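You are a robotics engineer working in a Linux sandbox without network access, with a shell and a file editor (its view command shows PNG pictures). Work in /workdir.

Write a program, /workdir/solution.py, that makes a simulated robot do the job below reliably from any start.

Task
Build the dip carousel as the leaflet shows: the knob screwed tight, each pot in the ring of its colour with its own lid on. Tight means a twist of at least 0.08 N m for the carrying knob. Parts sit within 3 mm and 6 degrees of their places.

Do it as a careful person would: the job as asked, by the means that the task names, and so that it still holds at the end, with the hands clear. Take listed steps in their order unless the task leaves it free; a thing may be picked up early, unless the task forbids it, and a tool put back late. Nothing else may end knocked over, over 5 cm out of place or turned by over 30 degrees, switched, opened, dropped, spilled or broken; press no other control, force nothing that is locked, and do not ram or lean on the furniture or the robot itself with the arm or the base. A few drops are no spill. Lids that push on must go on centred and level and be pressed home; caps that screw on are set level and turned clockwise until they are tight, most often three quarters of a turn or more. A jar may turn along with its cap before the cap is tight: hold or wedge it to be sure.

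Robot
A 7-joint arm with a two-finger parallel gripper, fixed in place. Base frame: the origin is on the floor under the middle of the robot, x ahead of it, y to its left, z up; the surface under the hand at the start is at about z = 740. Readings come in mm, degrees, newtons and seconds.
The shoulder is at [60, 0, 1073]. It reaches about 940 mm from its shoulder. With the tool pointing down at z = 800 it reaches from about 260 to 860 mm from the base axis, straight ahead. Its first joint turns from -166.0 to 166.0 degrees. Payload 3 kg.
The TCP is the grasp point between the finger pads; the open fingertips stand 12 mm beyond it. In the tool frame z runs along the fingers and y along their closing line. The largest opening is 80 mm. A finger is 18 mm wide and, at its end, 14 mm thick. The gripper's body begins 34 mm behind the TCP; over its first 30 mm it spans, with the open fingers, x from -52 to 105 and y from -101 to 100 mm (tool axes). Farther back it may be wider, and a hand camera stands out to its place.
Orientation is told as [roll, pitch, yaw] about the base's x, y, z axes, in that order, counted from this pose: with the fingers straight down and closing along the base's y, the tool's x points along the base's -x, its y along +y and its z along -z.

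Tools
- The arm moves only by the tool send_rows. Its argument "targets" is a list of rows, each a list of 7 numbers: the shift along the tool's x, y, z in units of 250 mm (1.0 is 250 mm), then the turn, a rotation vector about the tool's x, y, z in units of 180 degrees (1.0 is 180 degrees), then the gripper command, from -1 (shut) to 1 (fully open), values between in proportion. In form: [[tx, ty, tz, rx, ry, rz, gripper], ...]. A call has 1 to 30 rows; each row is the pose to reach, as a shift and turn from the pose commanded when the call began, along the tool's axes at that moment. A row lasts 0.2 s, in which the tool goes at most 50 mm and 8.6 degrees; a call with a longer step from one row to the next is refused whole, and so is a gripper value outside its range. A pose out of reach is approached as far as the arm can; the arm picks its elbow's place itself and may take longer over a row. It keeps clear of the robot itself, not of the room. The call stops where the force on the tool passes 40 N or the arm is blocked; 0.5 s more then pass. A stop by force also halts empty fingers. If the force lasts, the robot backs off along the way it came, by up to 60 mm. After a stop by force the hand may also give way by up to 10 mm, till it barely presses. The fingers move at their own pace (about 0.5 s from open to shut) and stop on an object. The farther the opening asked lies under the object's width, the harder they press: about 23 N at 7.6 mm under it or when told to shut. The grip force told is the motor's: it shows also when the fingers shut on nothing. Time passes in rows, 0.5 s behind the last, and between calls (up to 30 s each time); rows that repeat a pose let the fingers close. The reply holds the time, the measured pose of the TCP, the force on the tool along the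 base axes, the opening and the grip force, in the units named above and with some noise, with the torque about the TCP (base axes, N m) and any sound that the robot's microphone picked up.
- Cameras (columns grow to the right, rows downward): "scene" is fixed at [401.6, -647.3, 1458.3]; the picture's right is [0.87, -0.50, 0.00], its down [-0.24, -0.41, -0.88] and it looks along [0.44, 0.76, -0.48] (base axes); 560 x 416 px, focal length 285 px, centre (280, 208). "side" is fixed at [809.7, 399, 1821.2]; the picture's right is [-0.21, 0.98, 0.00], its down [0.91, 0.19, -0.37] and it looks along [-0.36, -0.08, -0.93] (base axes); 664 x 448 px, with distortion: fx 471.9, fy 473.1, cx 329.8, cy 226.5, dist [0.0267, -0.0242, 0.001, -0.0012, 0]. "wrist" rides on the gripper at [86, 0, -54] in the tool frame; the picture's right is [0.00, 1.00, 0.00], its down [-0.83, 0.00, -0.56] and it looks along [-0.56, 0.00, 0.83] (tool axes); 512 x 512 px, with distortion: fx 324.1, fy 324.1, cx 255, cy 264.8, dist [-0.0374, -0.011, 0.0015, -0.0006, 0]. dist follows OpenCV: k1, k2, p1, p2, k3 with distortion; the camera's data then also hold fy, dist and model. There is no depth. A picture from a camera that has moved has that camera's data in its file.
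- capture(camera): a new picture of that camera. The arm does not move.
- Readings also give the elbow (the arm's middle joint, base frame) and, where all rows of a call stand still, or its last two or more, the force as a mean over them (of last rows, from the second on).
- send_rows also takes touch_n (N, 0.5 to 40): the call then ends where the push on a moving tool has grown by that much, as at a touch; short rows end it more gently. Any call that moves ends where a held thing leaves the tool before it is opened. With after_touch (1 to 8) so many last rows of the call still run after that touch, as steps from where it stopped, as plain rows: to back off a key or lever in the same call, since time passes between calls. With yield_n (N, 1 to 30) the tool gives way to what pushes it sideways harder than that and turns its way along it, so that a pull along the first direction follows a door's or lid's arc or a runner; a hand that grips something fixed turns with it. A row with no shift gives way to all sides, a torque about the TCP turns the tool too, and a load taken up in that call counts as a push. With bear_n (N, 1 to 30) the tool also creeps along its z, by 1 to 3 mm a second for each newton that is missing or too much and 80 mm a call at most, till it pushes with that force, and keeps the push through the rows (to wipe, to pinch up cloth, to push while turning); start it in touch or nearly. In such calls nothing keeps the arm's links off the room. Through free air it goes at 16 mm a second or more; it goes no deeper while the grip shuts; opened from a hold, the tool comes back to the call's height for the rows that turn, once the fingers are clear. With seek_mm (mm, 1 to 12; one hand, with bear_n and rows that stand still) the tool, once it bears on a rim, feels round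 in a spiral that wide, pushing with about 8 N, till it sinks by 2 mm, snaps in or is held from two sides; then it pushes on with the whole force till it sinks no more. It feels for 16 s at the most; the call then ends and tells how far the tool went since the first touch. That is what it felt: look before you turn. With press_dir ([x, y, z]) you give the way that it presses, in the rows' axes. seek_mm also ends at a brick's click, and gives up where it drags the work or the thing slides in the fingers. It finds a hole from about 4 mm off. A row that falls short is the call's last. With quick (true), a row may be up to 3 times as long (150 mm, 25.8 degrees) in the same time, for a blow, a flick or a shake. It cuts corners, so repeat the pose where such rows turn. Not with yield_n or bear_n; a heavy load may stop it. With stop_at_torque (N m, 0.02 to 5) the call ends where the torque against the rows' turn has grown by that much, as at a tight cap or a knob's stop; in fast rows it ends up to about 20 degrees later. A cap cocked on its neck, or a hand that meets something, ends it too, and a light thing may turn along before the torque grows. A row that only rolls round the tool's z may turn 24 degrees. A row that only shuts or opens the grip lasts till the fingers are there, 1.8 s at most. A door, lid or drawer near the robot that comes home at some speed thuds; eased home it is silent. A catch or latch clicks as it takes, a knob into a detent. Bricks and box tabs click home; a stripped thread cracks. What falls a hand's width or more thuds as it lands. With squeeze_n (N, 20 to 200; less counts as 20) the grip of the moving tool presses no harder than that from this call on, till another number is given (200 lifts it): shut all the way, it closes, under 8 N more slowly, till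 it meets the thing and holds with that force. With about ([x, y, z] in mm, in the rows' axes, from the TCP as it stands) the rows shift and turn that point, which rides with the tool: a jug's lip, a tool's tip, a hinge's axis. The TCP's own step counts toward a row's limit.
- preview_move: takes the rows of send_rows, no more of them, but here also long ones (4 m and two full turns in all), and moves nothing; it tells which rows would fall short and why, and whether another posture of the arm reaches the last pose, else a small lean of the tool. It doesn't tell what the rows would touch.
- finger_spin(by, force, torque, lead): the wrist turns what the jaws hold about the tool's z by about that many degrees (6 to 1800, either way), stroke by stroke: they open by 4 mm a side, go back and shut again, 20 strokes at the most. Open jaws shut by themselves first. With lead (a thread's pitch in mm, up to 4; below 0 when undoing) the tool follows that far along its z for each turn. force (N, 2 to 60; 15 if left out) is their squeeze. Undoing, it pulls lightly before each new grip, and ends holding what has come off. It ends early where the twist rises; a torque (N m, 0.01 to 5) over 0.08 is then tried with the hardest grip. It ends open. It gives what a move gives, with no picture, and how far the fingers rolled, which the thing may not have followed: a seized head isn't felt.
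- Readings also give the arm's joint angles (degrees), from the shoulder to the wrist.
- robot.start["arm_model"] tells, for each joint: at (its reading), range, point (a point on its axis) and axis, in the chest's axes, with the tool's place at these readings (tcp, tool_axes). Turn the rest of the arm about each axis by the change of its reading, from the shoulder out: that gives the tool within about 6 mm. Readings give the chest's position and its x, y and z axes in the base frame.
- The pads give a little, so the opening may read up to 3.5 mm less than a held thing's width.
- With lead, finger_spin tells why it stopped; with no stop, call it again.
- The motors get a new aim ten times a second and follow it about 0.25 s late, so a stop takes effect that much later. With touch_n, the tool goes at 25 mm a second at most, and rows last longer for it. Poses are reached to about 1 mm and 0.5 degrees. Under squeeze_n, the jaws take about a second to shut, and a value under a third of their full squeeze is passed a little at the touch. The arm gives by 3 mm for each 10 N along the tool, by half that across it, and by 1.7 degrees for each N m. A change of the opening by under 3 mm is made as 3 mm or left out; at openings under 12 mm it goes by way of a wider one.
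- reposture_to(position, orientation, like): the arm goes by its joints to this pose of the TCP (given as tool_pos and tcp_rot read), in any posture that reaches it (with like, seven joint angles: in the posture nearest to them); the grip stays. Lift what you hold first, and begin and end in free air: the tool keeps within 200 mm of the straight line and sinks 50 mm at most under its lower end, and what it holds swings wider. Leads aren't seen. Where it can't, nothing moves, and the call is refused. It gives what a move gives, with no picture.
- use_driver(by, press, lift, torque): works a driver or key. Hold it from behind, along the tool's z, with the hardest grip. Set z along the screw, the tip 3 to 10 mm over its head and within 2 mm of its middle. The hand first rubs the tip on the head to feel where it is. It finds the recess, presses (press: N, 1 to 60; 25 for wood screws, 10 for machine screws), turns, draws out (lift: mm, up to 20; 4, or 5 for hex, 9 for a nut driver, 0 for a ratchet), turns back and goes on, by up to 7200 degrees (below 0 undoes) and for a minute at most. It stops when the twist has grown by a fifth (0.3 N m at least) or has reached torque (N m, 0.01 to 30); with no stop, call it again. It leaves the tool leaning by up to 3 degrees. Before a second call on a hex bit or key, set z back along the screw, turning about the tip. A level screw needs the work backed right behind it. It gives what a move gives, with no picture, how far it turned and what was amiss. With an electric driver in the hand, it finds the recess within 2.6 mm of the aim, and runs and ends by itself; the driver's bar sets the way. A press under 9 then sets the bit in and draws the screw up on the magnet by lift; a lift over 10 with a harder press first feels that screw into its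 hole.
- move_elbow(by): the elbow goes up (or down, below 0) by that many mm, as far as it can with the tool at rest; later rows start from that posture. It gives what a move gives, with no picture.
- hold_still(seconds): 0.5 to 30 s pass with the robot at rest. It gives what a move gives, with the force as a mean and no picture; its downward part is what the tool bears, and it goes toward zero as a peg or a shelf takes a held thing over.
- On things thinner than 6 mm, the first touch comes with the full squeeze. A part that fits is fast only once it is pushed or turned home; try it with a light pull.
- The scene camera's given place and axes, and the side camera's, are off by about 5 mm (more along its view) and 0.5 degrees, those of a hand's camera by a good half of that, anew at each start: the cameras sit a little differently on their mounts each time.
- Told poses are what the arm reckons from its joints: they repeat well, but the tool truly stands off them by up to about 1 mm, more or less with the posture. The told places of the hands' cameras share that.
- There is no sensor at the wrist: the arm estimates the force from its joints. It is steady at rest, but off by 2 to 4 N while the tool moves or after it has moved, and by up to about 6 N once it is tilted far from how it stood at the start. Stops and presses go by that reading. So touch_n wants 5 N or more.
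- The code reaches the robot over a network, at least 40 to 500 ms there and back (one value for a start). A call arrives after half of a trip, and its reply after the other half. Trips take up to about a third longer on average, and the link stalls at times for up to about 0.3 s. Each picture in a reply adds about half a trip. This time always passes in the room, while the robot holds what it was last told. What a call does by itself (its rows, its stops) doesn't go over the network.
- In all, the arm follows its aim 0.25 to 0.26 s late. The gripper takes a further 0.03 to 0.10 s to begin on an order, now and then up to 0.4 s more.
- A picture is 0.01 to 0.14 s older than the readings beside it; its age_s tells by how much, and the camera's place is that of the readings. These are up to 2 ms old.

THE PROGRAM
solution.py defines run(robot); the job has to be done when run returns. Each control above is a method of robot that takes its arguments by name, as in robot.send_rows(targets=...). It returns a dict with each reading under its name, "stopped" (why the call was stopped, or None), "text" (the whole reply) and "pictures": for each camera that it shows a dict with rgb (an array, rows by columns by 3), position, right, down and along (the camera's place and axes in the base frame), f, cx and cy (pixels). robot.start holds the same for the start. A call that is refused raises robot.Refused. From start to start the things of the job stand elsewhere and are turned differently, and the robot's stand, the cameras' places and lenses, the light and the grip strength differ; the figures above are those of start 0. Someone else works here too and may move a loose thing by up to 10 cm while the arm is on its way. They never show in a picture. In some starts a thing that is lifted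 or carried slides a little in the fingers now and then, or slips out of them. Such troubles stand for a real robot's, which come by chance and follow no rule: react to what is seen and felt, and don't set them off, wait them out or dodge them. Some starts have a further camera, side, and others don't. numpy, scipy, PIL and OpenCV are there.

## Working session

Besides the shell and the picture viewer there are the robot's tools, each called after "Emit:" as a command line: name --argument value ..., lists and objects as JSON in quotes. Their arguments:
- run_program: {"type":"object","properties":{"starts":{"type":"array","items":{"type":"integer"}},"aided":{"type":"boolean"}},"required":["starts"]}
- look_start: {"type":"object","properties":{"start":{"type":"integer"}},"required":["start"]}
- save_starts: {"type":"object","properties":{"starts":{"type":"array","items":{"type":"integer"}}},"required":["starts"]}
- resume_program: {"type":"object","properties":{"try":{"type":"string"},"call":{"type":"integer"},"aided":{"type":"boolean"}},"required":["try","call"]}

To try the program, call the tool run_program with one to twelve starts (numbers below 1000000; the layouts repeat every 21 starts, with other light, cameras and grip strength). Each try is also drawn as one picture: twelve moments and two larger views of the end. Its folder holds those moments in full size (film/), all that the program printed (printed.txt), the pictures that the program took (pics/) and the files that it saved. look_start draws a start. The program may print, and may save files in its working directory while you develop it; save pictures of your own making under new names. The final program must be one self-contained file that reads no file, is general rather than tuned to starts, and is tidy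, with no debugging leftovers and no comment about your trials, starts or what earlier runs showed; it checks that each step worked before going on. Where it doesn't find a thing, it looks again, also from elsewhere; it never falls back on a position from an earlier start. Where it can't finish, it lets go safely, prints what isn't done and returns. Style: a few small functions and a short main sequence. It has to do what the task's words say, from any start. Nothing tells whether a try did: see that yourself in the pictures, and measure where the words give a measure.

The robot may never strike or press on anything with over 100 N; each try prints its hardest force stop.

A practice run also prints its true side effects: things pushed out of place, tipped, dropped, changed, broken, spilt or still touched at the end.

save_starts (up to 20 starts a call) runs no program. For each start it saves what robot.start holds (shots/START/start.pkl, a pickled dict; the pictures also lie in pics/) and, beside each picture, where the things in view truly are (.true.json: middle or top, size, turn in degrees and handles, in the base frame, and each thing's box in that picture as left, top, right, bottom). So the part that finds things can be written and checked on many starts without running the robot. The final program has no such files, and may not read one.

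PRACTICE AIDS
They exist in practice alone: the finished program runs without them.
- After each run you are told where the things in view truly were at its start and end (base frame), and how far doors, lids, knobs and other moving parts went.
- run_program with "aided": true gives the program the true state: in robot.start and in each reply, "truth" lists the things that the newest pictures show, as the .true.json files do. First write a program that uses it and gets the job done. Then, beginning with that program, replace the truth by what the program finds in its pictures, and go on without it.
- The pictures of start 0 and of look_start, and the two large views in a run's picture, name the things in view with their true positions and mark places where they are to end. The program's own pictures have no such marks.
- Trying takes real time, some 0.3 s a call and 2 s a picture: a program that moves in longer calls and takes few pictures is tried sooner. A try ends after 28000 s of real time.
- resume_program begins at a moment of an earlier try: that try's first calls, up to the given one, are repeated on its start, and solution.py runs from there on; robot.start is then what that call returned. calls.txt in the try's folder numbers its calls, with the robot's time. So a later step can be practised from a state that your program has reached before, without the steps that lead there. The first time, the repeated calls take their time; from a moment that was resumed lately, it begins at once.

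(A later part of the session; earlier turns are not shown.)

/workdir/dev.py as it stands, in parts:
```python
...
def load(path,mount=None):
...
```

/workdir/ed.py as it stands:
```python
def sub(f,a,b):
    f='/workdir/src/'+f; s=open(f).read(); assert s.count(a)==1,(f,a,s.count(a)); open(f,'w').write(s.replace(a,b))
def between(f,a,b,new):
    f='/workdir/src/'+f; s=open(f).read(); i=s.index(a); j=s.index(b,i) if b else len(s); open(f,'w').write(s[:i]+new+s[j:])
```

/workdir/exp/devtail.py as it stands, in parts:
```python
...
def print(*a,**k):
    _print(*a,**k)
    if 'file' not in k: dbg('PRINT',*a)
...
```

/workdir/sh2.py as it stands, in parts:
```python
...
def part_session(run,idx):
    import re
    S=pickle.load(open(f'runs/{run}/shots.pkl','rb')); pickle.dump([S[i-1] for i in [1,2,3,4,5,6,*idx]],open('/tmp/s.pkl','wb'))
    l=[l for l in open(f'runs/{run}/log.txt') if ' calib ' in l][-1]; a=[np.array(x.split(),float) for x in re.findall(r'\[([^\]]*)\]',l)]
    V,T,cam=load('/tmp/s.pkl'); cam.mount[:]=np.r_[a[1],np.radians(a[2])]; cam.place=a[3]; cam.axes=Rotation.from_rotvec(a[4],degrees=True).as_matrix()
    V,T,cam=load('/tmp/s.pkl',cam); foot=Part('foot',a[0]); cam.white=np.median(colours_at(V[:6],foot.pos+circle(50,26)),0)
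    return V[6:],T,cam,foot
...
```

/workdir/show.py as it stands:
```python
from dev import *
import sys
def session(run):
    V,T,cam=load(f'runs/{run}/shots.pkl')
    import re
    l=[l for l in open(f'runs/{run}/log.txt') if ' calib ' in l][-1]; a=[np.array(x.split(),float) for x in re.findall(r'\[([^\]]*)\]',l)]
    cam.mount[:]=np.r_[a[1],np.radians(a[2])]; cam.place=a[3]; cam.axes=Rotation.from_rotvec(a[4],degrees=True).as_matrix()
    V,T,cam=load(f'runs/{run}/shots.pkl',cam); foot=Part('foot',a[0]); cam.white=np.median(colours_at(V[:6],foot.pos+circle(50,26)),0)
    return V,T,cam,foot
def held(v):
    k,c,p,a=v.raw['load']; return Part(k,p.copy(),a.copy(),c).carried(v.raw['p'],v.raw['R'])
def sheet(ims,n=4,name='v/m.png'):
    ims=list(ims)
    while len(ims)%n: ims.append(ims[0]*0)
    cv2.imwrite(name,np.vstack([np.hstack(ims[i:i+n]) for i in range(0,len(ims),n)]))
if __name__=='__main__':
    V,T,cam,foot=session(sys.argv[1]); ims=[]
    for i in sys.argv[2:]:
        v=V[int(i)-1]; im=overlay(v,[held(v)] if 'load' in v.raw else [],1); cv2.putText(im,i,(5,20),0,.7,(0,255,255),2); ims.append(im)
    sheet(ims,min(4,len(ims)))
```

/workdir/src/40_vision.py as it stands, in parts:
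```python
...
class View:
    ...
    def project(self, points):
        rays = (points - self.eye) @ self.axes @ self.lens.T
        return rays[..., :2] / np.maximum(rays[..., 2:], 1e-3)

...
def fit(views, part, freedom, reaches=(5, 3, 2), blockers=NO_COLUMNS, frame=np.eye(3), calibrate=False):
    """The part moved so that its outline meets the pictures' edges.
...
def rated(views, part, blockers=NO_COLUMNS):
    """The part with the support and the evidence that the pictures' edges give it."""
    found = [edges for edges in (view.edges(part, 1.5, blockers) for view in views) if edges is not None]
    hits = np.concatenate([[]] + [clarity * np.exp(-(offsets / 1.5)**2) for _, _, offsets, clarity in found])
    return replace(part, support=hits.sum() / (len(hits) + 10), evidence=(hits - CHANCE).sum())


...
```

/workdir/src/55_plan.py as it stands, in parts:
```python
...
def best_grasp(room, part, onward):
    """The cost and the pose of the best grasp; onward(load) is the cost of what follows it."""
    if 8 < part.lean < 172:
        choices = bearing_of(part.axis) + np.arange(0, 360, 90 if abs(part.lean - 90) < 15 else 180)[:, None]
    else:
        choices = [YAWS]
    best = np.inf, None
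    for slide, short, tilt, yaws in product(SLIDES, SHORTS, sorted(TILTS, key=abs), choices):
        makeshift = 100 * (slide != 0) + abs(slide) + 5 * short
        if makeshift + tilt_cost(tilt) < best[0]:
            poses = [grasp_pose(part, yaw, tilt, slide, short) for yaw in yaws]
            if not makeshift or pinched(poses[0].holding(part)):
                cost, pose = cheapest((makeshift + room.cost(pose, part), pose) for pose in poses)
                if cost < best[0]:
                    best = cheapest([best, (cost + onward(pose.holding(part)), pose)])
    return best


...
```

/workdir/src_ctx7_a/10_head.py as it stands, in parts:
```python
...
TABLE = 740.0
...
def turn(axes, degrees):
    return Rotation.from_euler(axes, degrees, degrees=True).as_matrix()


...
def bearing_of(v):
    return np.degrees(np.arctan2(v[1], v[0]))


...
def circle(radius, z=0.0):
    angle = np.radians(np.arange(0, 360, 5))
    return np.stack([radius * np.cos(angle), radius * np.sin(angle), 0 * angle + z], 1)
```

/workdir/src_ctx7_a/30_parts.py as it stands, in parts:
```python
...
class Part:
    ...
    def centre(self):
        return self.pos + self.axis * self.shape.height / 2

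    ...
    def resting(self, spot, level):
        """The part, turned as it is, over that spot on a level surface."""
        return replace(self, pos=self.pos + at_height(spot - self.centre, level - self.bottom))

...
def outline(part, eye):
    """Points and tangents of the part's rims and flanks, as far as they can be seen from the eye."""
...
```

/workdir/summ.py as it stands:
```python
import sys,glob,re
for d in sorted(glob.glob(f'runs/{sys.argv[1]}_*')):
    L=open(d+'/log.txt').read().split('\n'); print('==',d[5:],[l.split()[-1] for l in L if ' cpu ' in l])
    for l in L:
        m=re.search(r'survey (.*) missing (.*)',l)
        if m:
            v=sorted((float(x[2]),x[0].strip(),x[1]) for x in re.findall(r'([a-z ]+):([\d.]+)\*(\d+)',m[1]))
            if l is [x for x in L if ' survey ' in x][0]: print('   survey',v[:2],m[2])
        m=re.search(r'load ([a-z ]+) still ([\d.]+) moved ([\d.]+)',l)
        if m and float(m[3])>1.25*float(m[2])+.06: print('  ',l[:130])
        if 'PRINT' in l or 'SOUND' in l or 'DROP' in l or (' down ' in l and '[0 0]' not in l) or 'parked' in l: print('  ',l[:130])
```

Emit:
run_program --starts '[216,217,218,219,220,221,222,223]' --aided true

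```text
start 216: the program ran to its end; ended at 1262 s after 488 calls; force stops 0; side effects: none; picture: runs/030_start216/film.png
truly, at the start (base frame, mm): bearing ring middle [327.0, 663.0, 747.0], turned 128.0 degrees; carousel turntable middle [219.0, 786.0, 753.0], turned -47.0 degrees; spacer tube middle [288.0, 448.0, 765.0], turned 55.0 degrees; garnish dish middle [158.0, 575.0, 747.0], turned -47.0 degrees; red dip pot middle [800.0, 435.0, 762.0], turned 107.0 degrees; red pot lid middle [736.0, 501.0, 755.0], turned -34.0 degrees; yellow dip pot middle [624.0, 485.0, 762.0], turned 102.0 degrees; yellow pot lid middle [389.0, 361.0, 755.0], turned -36.0 degrees; green dip pot middle [296.0, 597.0, 762.0], turned -48.0 degrees; green pot lid middle [485.0, 366.0, 755.0], turned 40.0 degrees; blue dip pot middle [694.0, 297.0, 762.0], turned 63.0 degrees; blue pot lid middle [503.0, 226.0, 755.0], turned -140.0 degrees; purple dip pot middle [570.0, 169.0, 762.0], turned 93.0 degrees; purple pot lid middle [667.0, 223.0, 755.0], turned -135.0 degrees; carrying knob middle [395.0, 722.0, 756.0], turned 159.0 degrees; marble carousel foot middle [467.0, 523.0, 806.0], turned -45.0 degrees
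truly, at the end (base frame, mm): bearing ring middle [467.0, 524.0, 773.0], turned 121.0 degrees; carousel turntable middle [467.0, 523.0, 793.0], turned -54.0 degrees; spacer tube middle [467.0, 523.0, 831.0], turned 45.0 degrees; garnish dish middle [467.0, 523.0, 863.0], turned -67.0 degrees; red dip pot middle [409.0, 482.0, 812.0], turned 90.0 degrees; red pot lid middle [410.0, 482.0, 842.0], turned -113.0 degrees; yellow dip pot middle [489.0, 457.0, 812.0], turned 42.0 degrees; yellow pot lid middle [489.0, 456.0, 842.0], turned -56.0 degrees; green dip pot middle [537.0, 524.0, 812.0], turned -128.0 degrees; green pot lid middle [536.0, 524.0, 842.0], turned -20.0 degrees; blue dip pot middle [489.0, 590.0, 812.0], turned 96.0 degrees; blue pot lid middle [489.0, 590.0, 842.0], turned -110.0 degrees; purple dip pot middle [410.0, 564.0, 812.0], turned 142.0 degrees; purple pot lid middle [409.0, 564.0, 842.0], turned -95.0 degrees; carrying knob middle [467.0, 523.0, 881.0], turned -55.0 degrees; marble carousel foot middle [467.0, 523.0, 806.0], turned -45.0 degrees
the arm did not get to its pose (stopped in row 4: the held thing left the tool; the commanded pose is now the measured one)
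the arm did not get to its pose (stopped in row 17: the held thing left the tool; the commanded pose is now the measured one)
The carousel is built.

start 217: the program ran to its end; ended at 2687 s after 1098 calls; force stops 0; side effects: dc column on the floor; picture: runs/030_start217/film.png
truly, at the start (base frame, mm): bearing ring middle [488.0, 394.0, 747.0], turned 146.0 degrees; carousel turntable middle [628.0, 605.0, 753.0], turned -49.0 degrees; spacer tube middle [423.0, 297.0, 765.0], turned 60.0 degrees; garnish dish middle [423.0, 766.0, 747.0], turned -94.0 degrees; red dip pot middle [755.0, 183.0, 762.0], turned -17.0 degrees; red pot lid middle [736.0, 79.0, 755.0], turned 167.0 degrees; yellow dip pot middle [744.0, -24.0, 762.0], turned 128.0 degrees; yellow pot lid middle [515.0, 302.0, 755.0], turned -87.0 degrees; green dip pot middle [891.0, 116.0, 762.0], turned 81.0 degrees; green pot lid middle [463.0, 200.0, 755.0], turned -149.0 degrees; blue dip pot middle [614.0, 208.0, 762.0], turned 149.0 degrees; blue pot lid middle [616.0, 98.0, 755.0], turned -150.0 degrees; purple dip pot middle [607.0, -44.0, 762.0], turned -84.0 degrees; purple pot lid middle [470.0, 89.0, 755.0], turned -1.0 degrees; carrying knob middle [442.0, 594.0, 756.0], turned -22.0 degrees; wheel knob middle [585.0, -120.0, 751.0], turned -90.0 degrees
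truly, at the end (base frame, mm): bearing ring middle [650.0, 340.0, 773.0], turned 126.0 degrees; carousel turntable middle [650.0, 339.0, 793.0], turned -48.0 degrees; spacer tube middle [-208.0, 217.0, 25.0], turned -12.0 degrees; garnish dish middle [423.0, 766.0, 747.0], turned -94.0 degrees; red dip pot middle [755.0, 183.0, 762.0], turned -17.0 degrees; red pot lid middle [736.0, 79.0, 755.0], turned 167.0 degrees; yellow dip pot middle [744.0, -24.0, 762.0], turned 128.0 degrees; yellow pot lid middle [515.0, 302.0, 755.0], turned -87.0 degrees; green dip pot middle [891.0, 116.0, 762.0], turned 81.0 degrees; green pot lid middle [463.0, 200.0, 755.0], turned -149.0 degrees; blue dip pot middle [614.0, 208.0, 762.0], turned 149.0 degrees; blue pot lid middle [616.0, 98.0, 755.0], turned -150.0 degrees; purple dip pot middle [607.0, -44.0, 762.0], turned -84.0 degrees; purple pot lid middle [470.0, 89.0, 755.0], turned -1.0 degrees; carrying knob middle [442.0, 594.0, 756.0], turned -22.0 degrees; marble carousel foot middle [650.0, 340.0, 806.0], turned -90.0 degrees
the arm did not get to its pose (stopped in row 3: the held thing left the tool; the commanded pose is now the measured one)
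the spacer was not found
the spacer was not found
the spacer was not found
the spacer was not found
the spacer was not found
the spacer was not found
the spacer was not found
the spacer was not found
the spacer was not found
the spacer was not found
the spacer was not found
the spacer was not found
the spacer was not found
the spacer was not found
the spacer was not found
the spacer was not found
the spacer was not found
the spacer was not found
Not done: spacer, dish, knob, red pot, yellow pot, green pot, blue pot, purple pot, red lid, yellow lid, green lid, blue lid, purple lid.

start 218: the program ran to its end; ended at 1184 s after 376 calls; force stops 0; side effects: none; picture: runs/030_start218/film.png
truly, at the start (base frame, mm): bearing ring middle [458.0, 487.0, 747.0], turned -66.0 degrees; carousel turntable middle [666.0, 608.0, 753.0], turned -49.0 degrees; spacer tube middle [511.0, 227.0, 765.0], turned 179.0 degrees; garnish dish middle [438.0, 710.0, 747.0], turned -21.0 degrees; red dip pot middle [781.0, 99.0, 762.0], turned -18.0 degrees; red pot lid middle [489.0, 110.0, 755.0], turned -118.0 degrees; yellow dip pot middle [746.0, 208.0, 762.0], turned 124.0 degrees; yellow pot lid middle [471.0, 346.0, 755.0], turned -63.0 degrees; green dip pot middle [944.0, 40.0, 762.0], turned -13.0 degrees; green pot lid middle [394.0, 194.0, 755.0], turned -132.0 degrees; blue dip pot middle [670.0, -10.0, 762.0], turned 21.0 degrees; blue pot lid middle [476.0, -16.0, 755.0], turned -135.0 degrees; purple dip pot middle [585.0, 27.0, 762.0], turned -6.0 degrees; purple pot lid middle [696.0, 96.0, 755.0], turned 74.0 degrees; carrying knob middle [479.0, 418.0, 756.0], turned 167.0 degrees; marble carousel foot middle [650.0, 340.0, 806.0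], turned -90.0 degrees
truly, at the end (base frame, mm): bearing ring middle [649.0, 340.0, 773.0], turned -96.0 degrees; carousel turntable middle [650.0, 340.0, 793.0], turned -40.0 degrees; spacer tube middle [650.0, 340.0, 831.0], turned -173.0 degrees; garnish dish middle [650.0, 340.0, 863.0], turned -23.0 degrees; red dip pot middle [606.0, 287.0, 812.0], turned 111.0 degrees; red pot lid middle [607.0, 288.0, 842.0], turned 22.0 degrees; yellow dip pot middle [687.0, 281.0, 812.0], turned -37.0 degrees; yellow pot lid middle [687.0, 281.0, 842.0], turned -133.0 degrees; green dip pot middle [718.0, 357.0, 812.0], turned -114.0 degrees; green pot lid middle [718.0, 356.0, 842.0], turned -162.0 degrees; blue dip pot middle [655.0, 409.0, 812.0], turned 100.0 degrees; blue pot lid middle [656.0, 409.0, 842.0], turned -115.0 degrees; purple dip pot middle [585.0, 366.0, 812.0], turned -96.0 degrees; purple pot lid middle [586.0, 365.0, 842.0], turned 154.0 degrees; carrying knob middle [650.0, 340.0, 881.0], turned -44.0 degrees; marble carousel foot middle [650.0, 340.0, 806.0], turned -90.0 degrees
The carousel is built.

start 219: the program ran to its end; ended at 1042 s after 372 calls; force stops 0; side effects: none; picture: runs/030_start219/film.png
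truly, at the start (base frame, mm): bearing ring middle [468.0, 439.0, 747.0], turned 4.0 degrees; carousel turntable middle [726.0, 571.0, 753.0], turned 104.0 degrees; spacer tube middle [556.0, 426.0, 765.0], turned 59.0 degrees; garnish dish middle [528.0, 664.0, 747.0], turned -46.0 degrees; red dip pot middle [762.0, -35.0, 762.0], turned 49.0 degrees; red pot lid middle [556.0, -72.0, 755.0], turned 154.0 degrees; yellow dip pot middle [545.0, 216.0, 762.0], turned 180.0 degrees; yellow pot lid middle [486.0, 348.0, 755.0], turned 18.0 degrees; green dip pot middle [756.0, 121.0, 762.0], turned 136.0 degrees; green pot lid middle [657.0, -83.0, 755.0], turned 52.0 degrees; blue dip pot middle [882.0, 42.0, 762.0], turned 59.0 degrees; blue pot lid middle [489.0, 142.0, 755.0], turned -107.0 degrees; purple dip pot middle [592.0, 129.0, 762.0], turned 178.0 degrees; purple pot lid middle [561.0, 42.0, 755.0], turned -145.0 degrees; carrying knob middle [676.0, 153.0, 756.0], turned 158.0 degrees
truly, at the end (base frame, mm): bearing ring middle [700.0, 290.0, 773.0], turned -76.0 degrees; carousel turntable middle [700.0, 290.0, 793.0], turned -26.0 degrees; spacer tube middle [700.0, 290.0, 831.0], turned 39.0 degrees; garnish dish middle [700.0, 290.0, 863.0], turned -54.0 degrees; red dip pot middle [671.0, 228.0, 812.0], turned -140.0 degrees; red pot lid middle [671.0, 229.0, 842.0], turned -36.0 degrees; yellow dip pot middle [750.0, 242.0, 812.0], turned 110.0 degrees; yellow pot lid middle [750.0, 242.0, 842.0], turned -72.0 degrees; green dip pot middle [762.0, 323.0, 812.0], turned 131.0 degrees; green pot lid middle [762.0, 322.0, 842.0], turned 72.0 degrees; blue dip pot middle [687.0, 360.0, 812.0], turned -23.0 degrees; blue pot lid middle [688.0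, 360.0, 842.0], turned -97.0 degrees; purple dip pot middle [632.0, 299.0, 812.0], turned -102.0 degrees; purple pot lid middle [633.0, 299.0, 842.0], turned -55.0 degrees; carrying knob middle [700.0, 290.0, 881.0], turned 145.0 degrees; marble carousel foot middle [700.0, 290.0, 806.0], turned -90.0 degrees
The carousel is built.

start 220: the program ran to its end; ended at 1084 s after 364 calls; force stops 0; side effects: none; picture: runs/030_start220/film.png
truly, at the start (base frame, mm): bearing ring middle [447.0, 448.0, 747.0], turned -76.0 degrees; carousel turntable middle [648.0, 537.0, 753.0], turned -89.0 degrees; spacer tube middle [451.0, 692.0, 765.0], turned -32.0 degrees; garnish dish middle [454.0, 535.0, 747.0], turned 118.0 degrees; red dip pot middle [858.0, -63.0, 762.0], turned 11.0 degrees; red pot lid middle [445.0, 188.0, 755.0], turned -157.0 degrees; yellow dip pot middle [692.0, 44.0, 762.0], turned -56.0 degrees; yellow pot lid middle [432.0, 328.0, 755.0], turned 146.0 degrees; green dip pot middle [563.0, -55.0, 762.0], turned 58.0 degrees; green pot lid middle [580.0, 138.0, 755.0], turned 172.0 degrees; blue dip pot middle [447.0, 3.0, 762.0], turned 46.0 degrees; blue pot lid middle [462.0, 98.0, 755.0], turned -87.0 degrees; purple dip pot middle [746.0, 166.0, 762.0], turned -2.0 degrees; purple pot lid middle [606.0, 57.0, 755.0], turned -95.0 degrees; carrying knob middle [525.0, 376.0, 756.0], turned -126.0 degrees; wheel knob middle [585.0, -170.0, 751.0], turned -90.0 degrees
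truly, at the end (base frame, mm): bearing ring middle [650.0, 290.0, 773.0], turned -96.0 degrees; carousel turntable middle [650.0, 290.0, 793.0], turned -74.0 degrees; spacer tube middle [650.0, 290.0, 831.0], turned -74.0 degrees; garnish dish middle [650.0, 290.0, 863.0], turned 87.0 degrees; red dip pot middle [583.0, 272.0, 812.0], turned 21.0 degrees; red pot lid middle [584.0, 272.0, 842.0], turned -68.0 degrees; yellow dip pot middle [647.0, 221.0, 812.0], turned -166.0 degrees; yellow pot lid middle [647.0, 221.0, 842.0], turned -4.0 degrees; green dip pot middle [716.0, 265.0, 812.0], turned 27.0 degrees; green pot lid middle [716.0, 266.0, 842.0], turned 122.0 degrees; blue dip pot middle [694.0, 345.0, 812.0], turned 66.0 degrees; blue pot lid middle [695.0, 344.0, 842.0], turned -67.0 degrees; purple dip pot middle [612.0, 349.0, 812.0], turned -53.0 degrees; purple pot lid middle [611.0, 349.0, 842.0], turned -55.0 degrees; carrying knob middle [650.0, 290.0, 881.0], turned -44.0 degrees; carousel leaflet middle [899.0, 228.0, 873.0], turned -92.0 degrees
The carousel is built.

start 221: the program ran to its end; ended at 1602 s after 614 calls; force stops 0; side effects: none; picture: runs/030_start221/film.png
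truly, at the start (base frame, mm): bearing ring middle [467.0, 420.0, 747.0], turned -175.0 degrees; carousel turntable middle [654.0, 538.0, 753.0], turned -51.0 degrees; spacer tube middle [433.0, 527.0, 765.0], turned 150.0 degrees; garnish dish middle [460.0, 626.0, 747.0], turned -94.0 degrees; red dip pot middle [811.0, -75.0, 762.0], turned 46.0 degrees; red pot lid middle [710.0, -43.0, 755.0], turned -164.0 degrees; yellow dip pot middle [765.0, 59.0, 762.0], turned 171.0 degrees; yellow pot lid middle [484.0, 299.0, 755.0], turned -72.0 degrees; green dip pot middle [732.0, 134.0, 762.0], turned 172.0 degrees; green pot lid middle [445.0, 201.0, 755.0], turned -66.0 degrees; blue dip pot middle [575.0, 132.0, 762.0], turned -115.0 degrees; blue pot lid middle [460.0, 18.0, 755.0], turned -50.0 degrees; purple dip pot middle [649.0, 128.0, 762.0], turned 87.0 degrees; purple pot lid middle [587.0, 19.0, 755.0], turned -26.0 degrees; carrying knob middle [460.0, 365.0, 759.0], turned -90.0 degrees; marble carousel foot middle [650.0, 290.0, 806.0], turned -90.0 degrees
truly, at the end (base frame, mm): bearing ring middle [650.0, 290.0, 773.0], turned 164.0 degrees; carousel turntable middle [650.0, 290.0, 793.0], turned -37.0 degrees; spacer tube middle [650.0, 290.0, 831.0], turned 119.0 degrees; garnish dish middle [650.0, 290.0, 863.0], turned -124.0 degrees; red dip pot middle [608.0, 235.0, 812.0], turned -124.0 degrees; red pot lid middle [608.0, 236.0, 842.0], turned -4.0 degrees; yellow dip pot middle [689.0, 233.0, 812.0], turned 86.0 degrees; yellow pot lid middle [689.0, 233.0, 842.0], turned -122.0 degrees; green dip pot middle [717.0, 310.0, 812.0], turned 161.0 degrees; green pot lid middle [718.0, 310.0, 842.0], turned -86.0 degrees; blue dip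 pot middle [652.0, 360.0, 812.0], turned -35.0 degrees; blue pot lid middle [652.0, 359.0, 842.0], turned -44.0 degrees; purple dip pot middle [584.0, 313.0, 812.0], turned 154.0 degrees; purple pot lid middle [585.0, 312.0, 842.0], turned 54.0 degrees; carrying knob middle [650.0, 290.0, 881.0], turned -89.0 degrees; marble carousel foot middle [650.0, 290.0, 806.0], turned -90.0 degrees
the arm did not get to its pose (stopped in row 6: the held thing left the tool; the commanded pose is now the measured one)
the jaws did not close on the red pot
the jaws did not close on the red pot
the arm did not get to its pose (stopped in row 3: the held thing left the tool; the commanded pose is now the measured one)
The carousel is built.

start 222: the program ran to its end; ended at 1030 s after 350 calls; force stops 0; side effects: none; picture: runs/030_start222/film.png
truly, at the start (base frame, mm): bearing ring middle [449.0, 463.0, 747.0], turned 136.0 degrees; carousel turntable middle [658.0, 588.0, 753.0], turned -60.0 degrees; spacer tube middle [413.0, 393.0, 765.0], turned 77.0 degrees; garnish dish middle [447.0, 593.0, 747.0], turned 97.0 degrees; red dip pot middle [887.0, 66.0, 762.0], turned -16.0 degrees; red pot lid middle [508.0, 57.0, 755.0], turned -30.0 degrees; yellow dip pot middle [637.0, 35.0, 762.0], turned 0.0 degrees; yellow pot lid middle [489.0, 325.0, 755.0], turned -110.0 degrees; green dip pot middle [737.0, 174.0, 762.0], turned 15.0 degrees; green pot lid middle [479.0, 190.0, 755.0], turned 56.0 degrees; blue dip pot middle [728.0, -60.0, 762.0], turned 33.0 degrees; blue pot lid middle [587.0, -64.0, 755.0], turned -179.0 degrees; purple dip pot middle [725.0, 90.0, 762.0], turned -78.0 degrees; purple pot lid middle [626.0,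 170.0, 755.0], turned -157.0 degrees; carrying knob middle [411.0, 106.0, 756.0], turned 173.0 degrees; wheel knob middle [585.0, -120.0, 751.0], turned -90.0 degrees
truly, at the end (base frame, mm): bearing ring middle [650.0, 340.0, 773.0], turned 116.0 degrees; carousel turntable middle [650.0, 340.0, 793.0], turned -58.0 degrees; spacer tube middle [650.0, 340.0, 831.0], turned 59.0 degrees; garnish dish middle [650.0, 340.0, 863.0], turned 68.0 degrees; red dip pot middle [591.0, 304.0, 812.0], turned 7.0 degrees; red pot lid middle [592.0, 305.0, 842.0], turned 101.0 degrees; yellow dip pot middle [667.0, 272.0, 812.0], turned 41.0 degrees; yellow pot lid middle [667.0, 272.0, 842.0], turned 180.0 degrees; green dip pot middle [719.0, 336.0, 812.0], turned -94.0 degrees; green pot lid middle [719.0, 337.0, 842.0], turned 16.0 degrees; blue dip pot middle [676.0, 404.0, 812.0], turned 93.0 degrees; blue pot lid middle [675.0, 404.0, 842.0], turned -129.0 degrees; purple dip pot middle [596.0, 385.0, 812.0], turned -162.0 degrees; purple pot lid middle [596.0, 385.0, 842.0], turned -107.0 degrees; carrying knob middle [650.0, 340.0, 881.0], turned -38.0 degrees; marble carousel foot middle [650.0, 340.0, 806.0], turned -90.0 degrees
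The carousel is built.

start 223: the program ran to its end; ended at 991 s after 360 calls; force stops 0; side effects: none; picture: runs/030_start223/film.png
truly, at the start (base frame, mm): bearing ring middle [508.0, 508.0, 747.0], turned -157.0 degrees; carousel turntable middle [681.0, 553.0, 753.0], turned 103.0 degrees; spacer tube middle [536.0, 361.0, 765.0], turned 97.0 degrees; garnish dish middle [493.0, 714.0, 747.0], turned 25.0 degrees; red dip pot middle [764.0, -130.0, 762.0], turned 108.0 degrees; red pot lid middle [822.0, 9.0, 755.0], turned -71.0 degrees; yellow dip pot middle [784.0, 88.0, 762.0], turned -175.0 degrees; yellow pot lid middle [526.0, 297.0, 755.0], turned -61.0 degrees; green dip pot middle [666.0, 24.0, 762.0], turned -161.0 degrees; green pot lid middle [493.0, 167.0, 755.0], turned 105.0 degrees; blue dip pot middle [558.0, 54.0, 762.0], turned -164.0 degrees; blue pot lid middle [526.0, -65.0, 755.0], turned -171.0 degrees; purple dip pot middle [638.0, -106.0, 762.0], turned -101.0 degrees; purple pot lid middle [695.0, 102.0, 755.0], turned -109.0 degrees; carrying knob middle [604.0, 137.0, 756.0], turned -21.0 degrees
truly, at the end (base frame, mm): bearing ring middle [700.0, 290.0, 773.0], turned -177.0 degrees; carousel turntable middle [700.0, 290.0, 793.0], turned 87.0 degrees; spacer tube middle [699.0, 290.0, 831.0], turned 87.0 degrees; garnish dish middle [699.0, 290.0, 863.0], turned -4.0 degrees; red dip pot middle [768.0, 286.0, 812.0], turned 109.0 degrees; red pot lid middle [768.0, 285.0, 842.0], turned -92.0 degrees; yellow dip pot middle [725.0, 354.0, 812.0], turned -125.0 degrees; yellow pot lid middle [725.0, 354.0, 842.0], turned -1.0 degrees; green dip pot middle [646.0, 334.0, 812.0], turned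 -39.0 degrees; green pot lid middle [646.0, 333.0, 842.0], turned 145.0 degrees; blue dip pot middle [640.0, 252.0, 812.0], turned 176.0 degrees; blue pot lid middle [640.0, 252.0, 842.0], turned -140.0 degrees; purple dip pot middle [717.0, 223.0, 812.0], turned -51.0 degrees; purple pot lid middle [716.0, 223.0, 842.0], turned 160.0 degrees; carrying knob middle [700.0, 290.0, 881.0], turned -74.0 degrees; marble carousel foot middle [700.0, 290.0, 806.0], turned -90.0 degrees
The carousel is built.
```

```bash
cd /workdir && grep -n "spacer" runs/030_start217/log.txt | head -12 | cut -c1-300; grep -n "SOUND\|STOP" runs/030_start217/log.txt | head | cut -c1-250; python summ.py 030 | grep -v "not found" | cut -c1-170
```

```text
4:#53 p24 t100 survey turntable:0.67*521 yellow lid:0.67*448 bearing:0.68*439 yellow pot:0.63*352 blue pot:0.53*352 red pot:0.54*330 dish:0.55*277 red lid:0.60*273 green pot:0.54*215 spacer:0.61*210 purple pot:0.54*198 blue lid:0.51*185 green lid:0.53*161 purple lid:0.53*136 knob:0.42*71/90 missing 
20:#89 p32 t224 costs spacer 2.54 False
21:#89 p32 t224 pick spacer yaw-az 40.72 tilt 0 r 468.99
22:#91 p33 t230 confirm spacer 0.43 [-0.09 -0.02 0.00] [-0.09 -0.07 0.00]
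29:#103 p35 t257 inspect spacer 0.19 [-0.85 -1.50 -2.29] 2.95 T[-208, 217, 25] y-12 t0
32:#143 p53 t328 survey yellow pot:0.64*337 yellow lid:0.67*273 blue pot:0.54*230 red lid:0.61*213 purple pot:0.54*190 dish:0.54*189 blue lid:0.58*183 red pot:0.50*167 green pot:0.54*133 green lid:0.51*130 purple lid:0.53*108 knob:0.42*61/90 missing {'spacer'}
33:#152 p57 t366 PRINT the spacer was not found
36:#157 p59 t392 inspect spacer 0.19 [-0.02 -1.04 -2.34] 1.94 T[-208, 217, 25] y-12 t0
39:#196 p77 t458 survey yellow pot:0.64*313 red lid:0.60*264 yellow lid:0.63*249 blue pot:0.56*232 blue lid:0.57*212 purple pot:0.54*200 red pot:0.51*172 green pot:0.54*172 purple lid:0.52*108 dish:0.51*102 green lid:0.48*92 knob:0.42*60/90 missing {'spacer'}
40:#205 p81 t495 PRINT the spacer was not found
43:#210 p83 t517 inspect spacer 0.21 [0.82 -0.87 -2.68] 2.57 T[-208, 217, 25] y-12 t0
46:#249 p101 t586 survey yellow pot:0.64*310 yellow lid:0.68*268 dish:0.56*256 blue pot:0.54*238 red lid:0.60*222 red pot:0.52*212 purple pot:0.55*202 blue lid:0.57*188 green pot:0.53*160 purple lid:0.54*132 green lid:0.53*123 knob:0.45*76/90 missing {'spacer'}
24:#95 p33 t237 STOP send_rows stopped in row 3: the held thing left the tool; the commanded pose is now the measured one [422.80 297.00 842.10] 0.00
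27:#96 p33 t239 SOUND heard: thud
== 030_start216 ['205.33']
   survey [(149.0, 'knob', '0.45'), (256.0, 'blue lid', '0.62')] set()
   #79 p30 t156    load turntable still 0.13 moved 0.55 [0.69 0.11 6.69] 0.13 TRUE [0.46 0.17 6.49] 0
   #137 p41 t306 parked [158.14 573.97 756.00] 90.00 0 [0.66 -0.59 -0.72]
   #185 p48 t564 PRINT the arm did not get to its pose (stopped in row 4: the held thing left the tool; the commanded pose is now the
   #337 p93 t917 PRINT the arm did not get to its pose (stopped in row 17: the held thing left the tool; the commanded pose is now th
   #397 p118 t1062 PRINT tucked 18.05
   #488 p139 t1262 PRINT The carousel is built.
== 030_start217 ['527.33']
   survey [(71.0, 'knob', '0.42'), (136.0, 'purple lid', '0.53')] set()
   #80 p30 t186    load turntable still 0.16 moved 0.50 [-1.07 0.05 1.13] 0.12 TRUE [-0.42 -0.20 1.05] 0
   #95 p33 t237 PRINT the arm did not get to its pose (stopped in row 3: the held thing left the tool; the commanded pose is now the 
   #96 p33 t239 SOUND heard: thud
   #1098 p465 t2686 PRINT Not done: spacer, dish, knob, red pot, yellow pot, green pot, blue pot, purple pot, red lid, yellow lid, gr
== 030_start218 ['148.24']
   survey [(182.0, 'blue lid', '0.66'), (185.0, 'knob', '0.47')] set()
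   #133 p41 t356 parked [416.45 451.47 756.00] 90.00 0 [0.96 0.08 -0.30]
   #227 p56 t790 parked [458.23 486.60 762.00] 0.00 55.00 [0.56 0.69 0.20]
   #376 p90 t1184 PRINT The carousel is built.
== 030_start219 ['133.64']
   survey [(221.0, 'knob', '0.49'), (225.0, 'purple lid', '0.57')] set()
   #144 p41 t350 parked [541.40 544.10 756.00] 90.00 0 [0.65 0.22 0.00]
   #194 p49 t621    load red pot still 0.32 moved 0.61 [-0.60 -0.02 -0.67] 0.51 TRUE [0.42 0.10 -0.80] 0
   #248 p61 t758    load blue pot still 0.39 moved 0.66 [-2.63 0.03 1.13] -0.30 TRUE [-0.11 -0.01 0.44] 1
   #372 p89 t1042 PRINT The carousel is built.
== 030_start220 ['137.18']
   survey [(160.0, 'spacer', '0.62'), (163.0, 'knob', '0.43')] set()
   #80 p30 t186    load turntable still 0.22 moved 0.53 [-0.25 0.48 0.12] 0.39 TRUE [-1.05 0.57 0.49] 0
   #137 p41 t357 parked [448.34 448.64 756.00] 90.00 0 [0.24 -0.04 -0.04]
   #364 p89 t1084 PRINT The carousel is built.
== 030_start221 ['262.48']
   survey [(207.0, 'spacer', '0.66'), (240.0, 'green lid', '0.60')] set()
   #78 p30 t164    load turntable still 0.17 moved 0.56 [-0.45 -0.12 0.77] 0.26 TRUE [0.84 -0.29 1.33] 0
   #171 p47 t543 PRINT the arm did not get to its pose (stopped in row 6: the held thing left the tool; the commanded pose is now the
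   #230 p72 t681 PRINT the jaws did not close on the red pot
   #296 p97 t840 PRINT the jaws did not close on the red pot
   #359 p122 t994 PRINT the arm did not get to its pose (stopped in row 3: the held thing left the tool; the commanded pose is now th
   #428 p147 t1166 parked [445.75 445.99 764.00] 90.00 15.20 [1.24 1.11 0.10]
   #513 p165 t1370    load purple pot still 0.12 moved 0.60 [0.22 0.06 6.47] 0.11 TRUE [0.98 -0.02 6.30] 0
   #614 p189 t1602 PRINT The carousel is built.
== 030_start222 ['122.99']
   survey [(35.0, 'knob', '0.34'), (175.0, 'green lid', '0.51')] set()
   #247 p64 t784    load purple pot still 0.28 moved 0.57 [-1.43 -0.03 0.09] 0.07 TRUE [0.91 0.54 -0.56] 0
   #317 p80 t951    load blue lid still 0.15 moved 0.64 [-0.61 0.05 -0.70] -0.74 TRUE [0.66 -0.12 -0.30] 0
   #350 p88 t1030 PRINT The carousel is built.
== 030_start223 ['139.38']
   survey [(95.0, 'knob', '0.39'), (163.0, 'blue lid', '0.54')] set()
   #77 p30 t161    load turntable still 0.29 moved 0.47 [-0.70 0.01 -0.01] 0.26 TRUE [0.60 -0.12 0.31] 0
   #131 p41 t316 parked [491.16 439.52 756.00] 90.00 0 [0.13 -0.49 -0.20]
   #360 p89 t991 PRINT The carousel is built.
```

View /workdir/runs/030_start217/film.png

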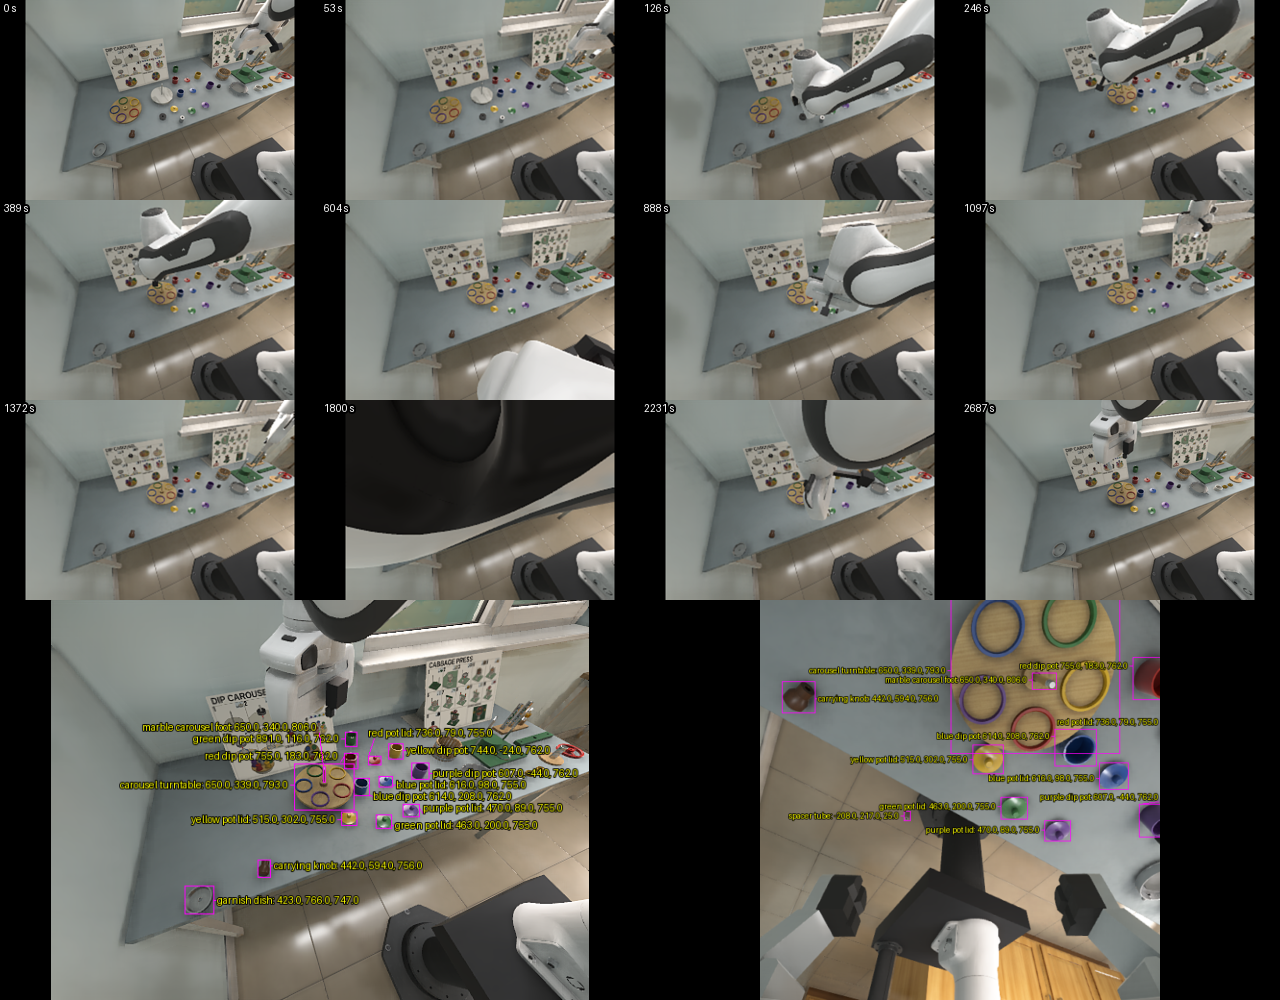

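```bash
cd /workdir && sed -n '/#171 /,/#440 /p' runs/030_start221/log.txt | grep -v "survey\|unwind\|unwound\|rings" | cut -c1-210; cat sh2.py; grep -n knob runs/030_start222/log.txt | cut -c1-150 | sed -n 2,8p
```

```text
#171 p47 t543 STOP send_rows stopped in row 6: the held thing left the tool; the commanded pose is now the measured one [788.30 -9.10 839.50] 0.00
#171 p47 t543 PRINT the arm did not get to its pose (stopped in row 6: the held thing left the tool; the commanded pose is now the measured one)
#171 p47 t543    state [788.30 -9.10 839.50] 0.00 [-7.80 48.40 9.30 80.90 -9.30 51.60 -62.80] T[844, -46, 764] y69 t90
#178 p49 t557 inspect red pot 0.24 [-0.12 -1.08 -0.95] 0.64 T[845, -46, 764] y69 t90
#225 p71 t650    found red pot [845.03 -44.83 763.60] lean 89.49 sup 0.59 ev 203.17 False T[845, -46, 764] y69 t90
#225 p71 t650    found red pot [845.03 -44.83 763.60] lean 89.49 sup 0.59 ev 202.71 False T[845, -46, 764] y69 t90
#225 p71 t650    found red pot [845.03 -44.83 763.60] lean 89.49 sup 0.59 ev 202.55 False T[845, -46, 764] y69 t90
#225 p71 t650    found red pot [845.03 -44.83 763.60] lean 89.49 sup 0.59 ev 202.55 False T[845, -46, 764] y69 t90
#225 p71 t650 costs red pot inf True
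#225 p71 t650 pick red pot yaw-az 72.32 tilt 0 r 786.31
#227 p72 t676 confirm red pot 0.58 [-0.35 -0.47 0.00] [-0.32 0.69 0.00]
#230 p72 t681 grip 31.50 [0.62 0.01 0.40] q [-6.10 71.80 5.70 48.60 -6.50 59.90 -69.60] [59.28 -72.09]
#230 p72 t681 PRINT the jaws did not close on the red pot
#230 p72 t681    state [845.30 -45.30 764.40] 31.50 [-6.10 71.80 5.70 48.60 -6.50 59.90 -69.60] T[851, -48, 764] y69 t90
#237 p74 t697 inspect red pot 0.24 [0.11 -0.76 -1.22] 0.75 T[847, -61, 764] y69 t91
#289 p96 t802    found red pot [846.85 -60.17 762.71] lean 90.24 sup 0.57 ev 218.63 False T[847, -61, 764] y69 t91
#289 p96 t802    found red pot [846.85 -60.18 762.71] lean 90.24 sup 0.57 ev 218.24 False T[847, -61, 764] y69 t91
#289 p96 t802    found red pot [846.84 -60.18 762.71] lean 90.24 sup 0.57 ev 218.18 False T[847, -61, 764] y69 t91
#289 p96 t802    found red pot [846.84 -60.18 762.71] lean 90.25 sup 0.57 ev 218.14 False T[847, -61, 764] y69 t91
#289 p96 t802 costs red pot inf True
#289 p96 t802 pick red pot yaw-az -107.00 tilt 0 r 789.14
#293 p97 t834 confirm red pot 0.55 [-0.19 -0.44 0.00] [-0.34 0.39 0.00]
#296 p97 t840 grip 28.90 [-0.16 0.11 0.40] q [9.00 76.10 -29.40 46.20 32.20 63.50 96.30] [60.47 106.37]
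#296 p97 t840 PRINT the jaws did not close on the red pot
#296 p97 t840    state [846.50 -60.50 764.40] 28.90 [9.00 76.10 -29.40 46.20 32.20 63.50 96.30] T[854, -63, 764] y69 t91
#304 p99 t859 inspect red pot 0.25 [0.09 -0.73 -0.64] 1.70 T[858, -65, 764] y69 t90
#352 p121 t959    found red pot [858.27 -64.23 763.39] lean 89.21 sup 0.56 ev 183.94 False T[858, -65, 764] y69 t90
#352 p121 t959    found red pot [858.26 -64.23 763.39] lean 89.23 sup 0.56 ev 183.85 False T[858, -65, 764] y69 t90
#352 p121 t959    found red pot [858.27 -64.23 763.39] lean 89.21 sup 0.55 ev 183.59 False T[858, -65, 764] y69 t90
#352 p121 t959    found red pot [858.26 -64.23 763.39] lean 89.24 sup 0.55 ev 183.54 False T[858, -65, 764] y69 t90
#352 p121 t959 costs red pot inf True
#352 p121 t959 pick red pot yaw-az -15.76 tilt -5 r 810.47
#355 p122 t987 confirm red pot 0.46 [0.34 -0.45 0.00] [0.61 0.32 0.00]
#358 p122 t993 grip 47.90 [-0.23 0.34 0.70] q [-2.70 76.70 -4.40 40.50 3.20 58.10 14.70] [58.00 15.81]
#359 p122 t994 STOP send_rows stopped in row 3: the held thing left the tool; the commanded pose is now the measured one [868.40 -67.30 825.00] 0.00
#359 p122 t994 PRINT the arm did not get to its pose (stopped in row 3: the held thing left the tool; the commanded pose is now the measured one)
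#359 p122 t994    state [868.40 -67.30 825.00] 0.00 [-2.30 68.10 -4.50 47.50 3.10 59.60 13.90] T[877, -86, 764] y67 t90
#367 p124 t1012 inspect red pot 0.25 [0.16 -0.73 -0.64] 0.75 T[877, -87, 764] y67 t90
#417 p146 t1116    found red pot [876.73 -86.23 763.21] lean 89.65 sup 0.56 ev 183.22 False T[877, -87, 764] y67 t90
#417 p146 t1116    found red pot [876.73 -86.23 763.21] lean 89.65 sup 0.56 ev 183.03 False T[877, -87, 764] y67 t90
#417 p146 t1116    found red pot [876.74 -86.23 763.21] lean 89.65 sup 0.56 ev 182.91 False T[877, -87, 764] y67 t90
#417 p146 t1116    found red pot [876.73 -86.23 763.21] lean 89.67 sup 0.56 ev 182.90 False T[877, -87, 764] y67 t90
#417 p146 t1116 costs red pot inf True
#417 p146 t1116 pick red pot yaw-az 162.92 tilt 15 r 829.84
#420 p147 t1140 confirm red pot 0.51 [-0.61 -0.47 0.00] [-0.88 0.31 0.00]
#423 p147 t1145 grip 47.90 [-0.28 -0.23 -0.26] q [-10.30 73.00 8.70 50.50 -17.50 43.00 -154.60] [42.72 -158.63]
#428 p147 t1166 parked [445.75 445.99 764.00] 90.00 15.20 [1.24 1.11 0.10]
#430 p147 t1168 costs red pot 26.04 False
#430 p147 t1168 pick red pot yaw-az 130.11 tilt 50 r 583.18
#433 p148 t1178 confirm red pot 0.57 [0.21 5.71 0.00] [-1.04 -0.29 0.00]
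#436 p148 t1183 grip 47.50 [-0.27 0.36 0.50] q [65.00 37.80 -8.40 118.70 -96.70 37.00 -30.70] [41.59 -36.35]
#440 p149 t1194    load red pot still 0.50 moved 0.55 [-0.57 0.10 0.20] 0.71 TRUE [0.22 0.06 0.24] 0
from show import *
def part_session(run,idx):
    import re
    S=pickle.load(open(f'runs/{run}/shots.pkl','rb')); pickle.dump([S[i-1] for i in [1,2,3,4,5,6,*idx]],open('/tmp/s.pkl','wb'))
    l=[l for l in open(f'runs/{run}/log.txt') if ' calib ' in l][-1]; a=[np.array(x.split(),float) for x in re.findall(r'\[([^\]]*)\]',l)]
    V,T,cam=load('/tmp/s.pkl'); cam.mount[:]=np.r_[a[1],np.radians(a[2])]; cam.place=a[3]; cam.axes=Rotation.from_rotvec(a[4],degrees=True).as_matrix()
    V,T,cam=load('/tmp/s.pkl',cam); foot=Part('foot',a[0]); cam.white=np.median(colours_at(V[:6],foot.pos+circle(50,26)),0)
    return V[6:],T,cam,foot
if __name__=='__main__':
    ims=[]
    for spec in sys.argv[1:]:
        run,idx=spec.split(':'); idx=list(map(int,idx.split(',')))
        for i,v in zip(idx,part_session(run,idx)[0]):
            im=overlay(v,[]); cv2.putText(im,f'{run} {i}',(5,20),0,.7,(0,255,255),2); ims.append(im)
    sheet(ims,4)
35:#124 p40 t309 costs knob 26.44 False
36:#124 p40 t309 pick knob yaw-az -23.26 tilt 25 r 373.34
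37:#127 p41 t320 confirm knob 0.44 [1.62 0.58 0.00] [-0.07 -0.71 0.00]
39:#134 p42 t336    load knob still 0.62 moved 0.62 [-0.16 0.19 0.02] -0.51 TRUE [0.70 -0.31 1.06] 1
41:#136 p42 t341 down knob [0 0] yaw-az 110.12 tilt -64.90 above end 1.04 [-1.00 -1.00 1.00] q [-14.40 79.60 62.80 58.30 -3.40 93.40 -110.40] [105.01 
46:#146 p44 t368 inspect knob 0.48 [0.21 -0.40 0.06] 0.52 T[650, 340, 889] y-99 t0
53:#161 p46 t559 inspect knob 0.52 [0.22 -0.30 -7.47] 0.21 T[650, 340, 881] y-39 t0
```

```bash
cd /workdir && python - <<'E'
from ed import *
sub('55_plan.py','''        choices = bearing_of(part.axis) + np.arange(0, 360, 90 if abs(part.lean - 90) < 15 else 180)[:, None]
''','''        flat_ends = abs(part.lean - 90) < 15 and part.kind != "pot"
        choices = bearing_of(part.axis) + np.arange(0, 360, 90 if flat_ends else 180)[:, None]
''')
E
./build.sh dev; cat show.py; cat > t54.py <<'E'
from sh2 import *
V,T,cam,foot=part_session('030_start222',list(range(1,25)))
S=pickle.load(open('runs/030_start222/shots.pkl','rb'))
t=[t for s in S[:24] for t in s['truth'] if t['name']=='carrying knob'][0]; print(t)
best=None
for a in range(0,360,20):
    k=Part('knob',np.zeros(3),turn('yz',[90,a])).resting(np.array(t['centre'],float),TABLE)
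    k=fit(V,k,(5,5,0,0,0,15))
    if best is None or k.merit>best.merit: best=k
print(best.centre,bearing_of(best.axis),best.support,best.merit)
ims=[]
for i,v in enumerate(V):
    r=rated([v],best)
    if r.evidence!=0:
        c=v.project(best.centre[None])[0].astype(int); print(i+1,round(r.support,2),round(r.evidence,1),c,round(np.linalg.norm(v.eye-best.centre)))
        im=np.pad(v.rgb,((60,60),(60,60),(0,0)))[c[1]+20:c[1]+100,c[0]+20:c[0]+100]
        im=cv2.resize(im,(240,240),interpolation=cv2.INTER_CUBIC).clip(0,255).astype(np.uint8)
        for p in v.project(outline(best,v.eye)[0]): cv2.circle(im,tuple(((p-c+40.5)*3).astype(int)),1,(0,255,0),-1)
        ims.append(im)
cv2.imwrite('v/m.png',np.hstack(ims)[...,::-1])
E
python t54.py
```

```text
1756 solution.py
from dev import *
import sys
def session(run):
    V,T,cam=load(f'runs/{run}/shots.pkl')
    import re
    l=[l for l in open(f'runs/{run}/log.txt') if ' calib ' in l][-1]; a=[np.array(x.split(),float) for x in re.findall(r'\[([^\]]*)\]',l)]
    cam.mount[:]=np.r_[a[1],np.radians(a[2])]; cam.place=a[3]; cam.axes=Rotation.from_rotvec(a[4],degrees=True).as_matrix()
    V,T,cam=load(f'runs/{run}/shots.pkl',cam); foot=Part('foot',a[0]); cam.white=np.median(colours_at(V[:6],foot.pos+circle(50,26)),0)
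    return V,T,cam,foot
def held(v):
    k,c,p,a=v.raw['load']; return Part(k,p.copy(),a.copy(),c).carried(v.raw['p'],v.raw['R'])
def sheet(ims,n=4,name='v/m.png'):
    ims=list(ims)
    while len(ims)%n: ims.append(ims[0]*0)
    cv2.imwrite(name,np.vstack([np.hstack(ims[i:i+n]) for i in range(0,len(ims),n)]))
if __name__=='__main__':
    V,T,cam,foot=session(sys.argv[1]); ims=[]
    for i in sys.argv[2:]:
        v=V[int(i)-1]; im=overlay(v,[held(v)] if 'load' in v.raw else [],1); cv2.putText(im,i,(5,20),0,.7,(0,255,255),2); ims.append(im)
    sheet(ims,min(4,len(ims)))
{'name': 'carrying knob', 'centre': [411.0, 106.0, 756.0], 'size': [32.0, 32.0, 39.0], 'yaw': 173.0, 'tilt': 90, 'foot_top_z': [740.0, 772.0]}
[409.63022395 104.42666984 756.        ] -6.433109394519049 0.35230773846450725 46.82876066296856
1 0.42 30.7 [180 125] 381
5 0.26 7.1 [337 432] 518
8 0.38 25.2 [100  75] 401
9 0.37 19.5 [276 114] 372
10 0.15 -5.9 [453  56] 417
21 0.26 7.7 [399 136] 438
22 0.45 31.7 [239 169] 399
23 0.32 17.0 [ 83 114] 455
```

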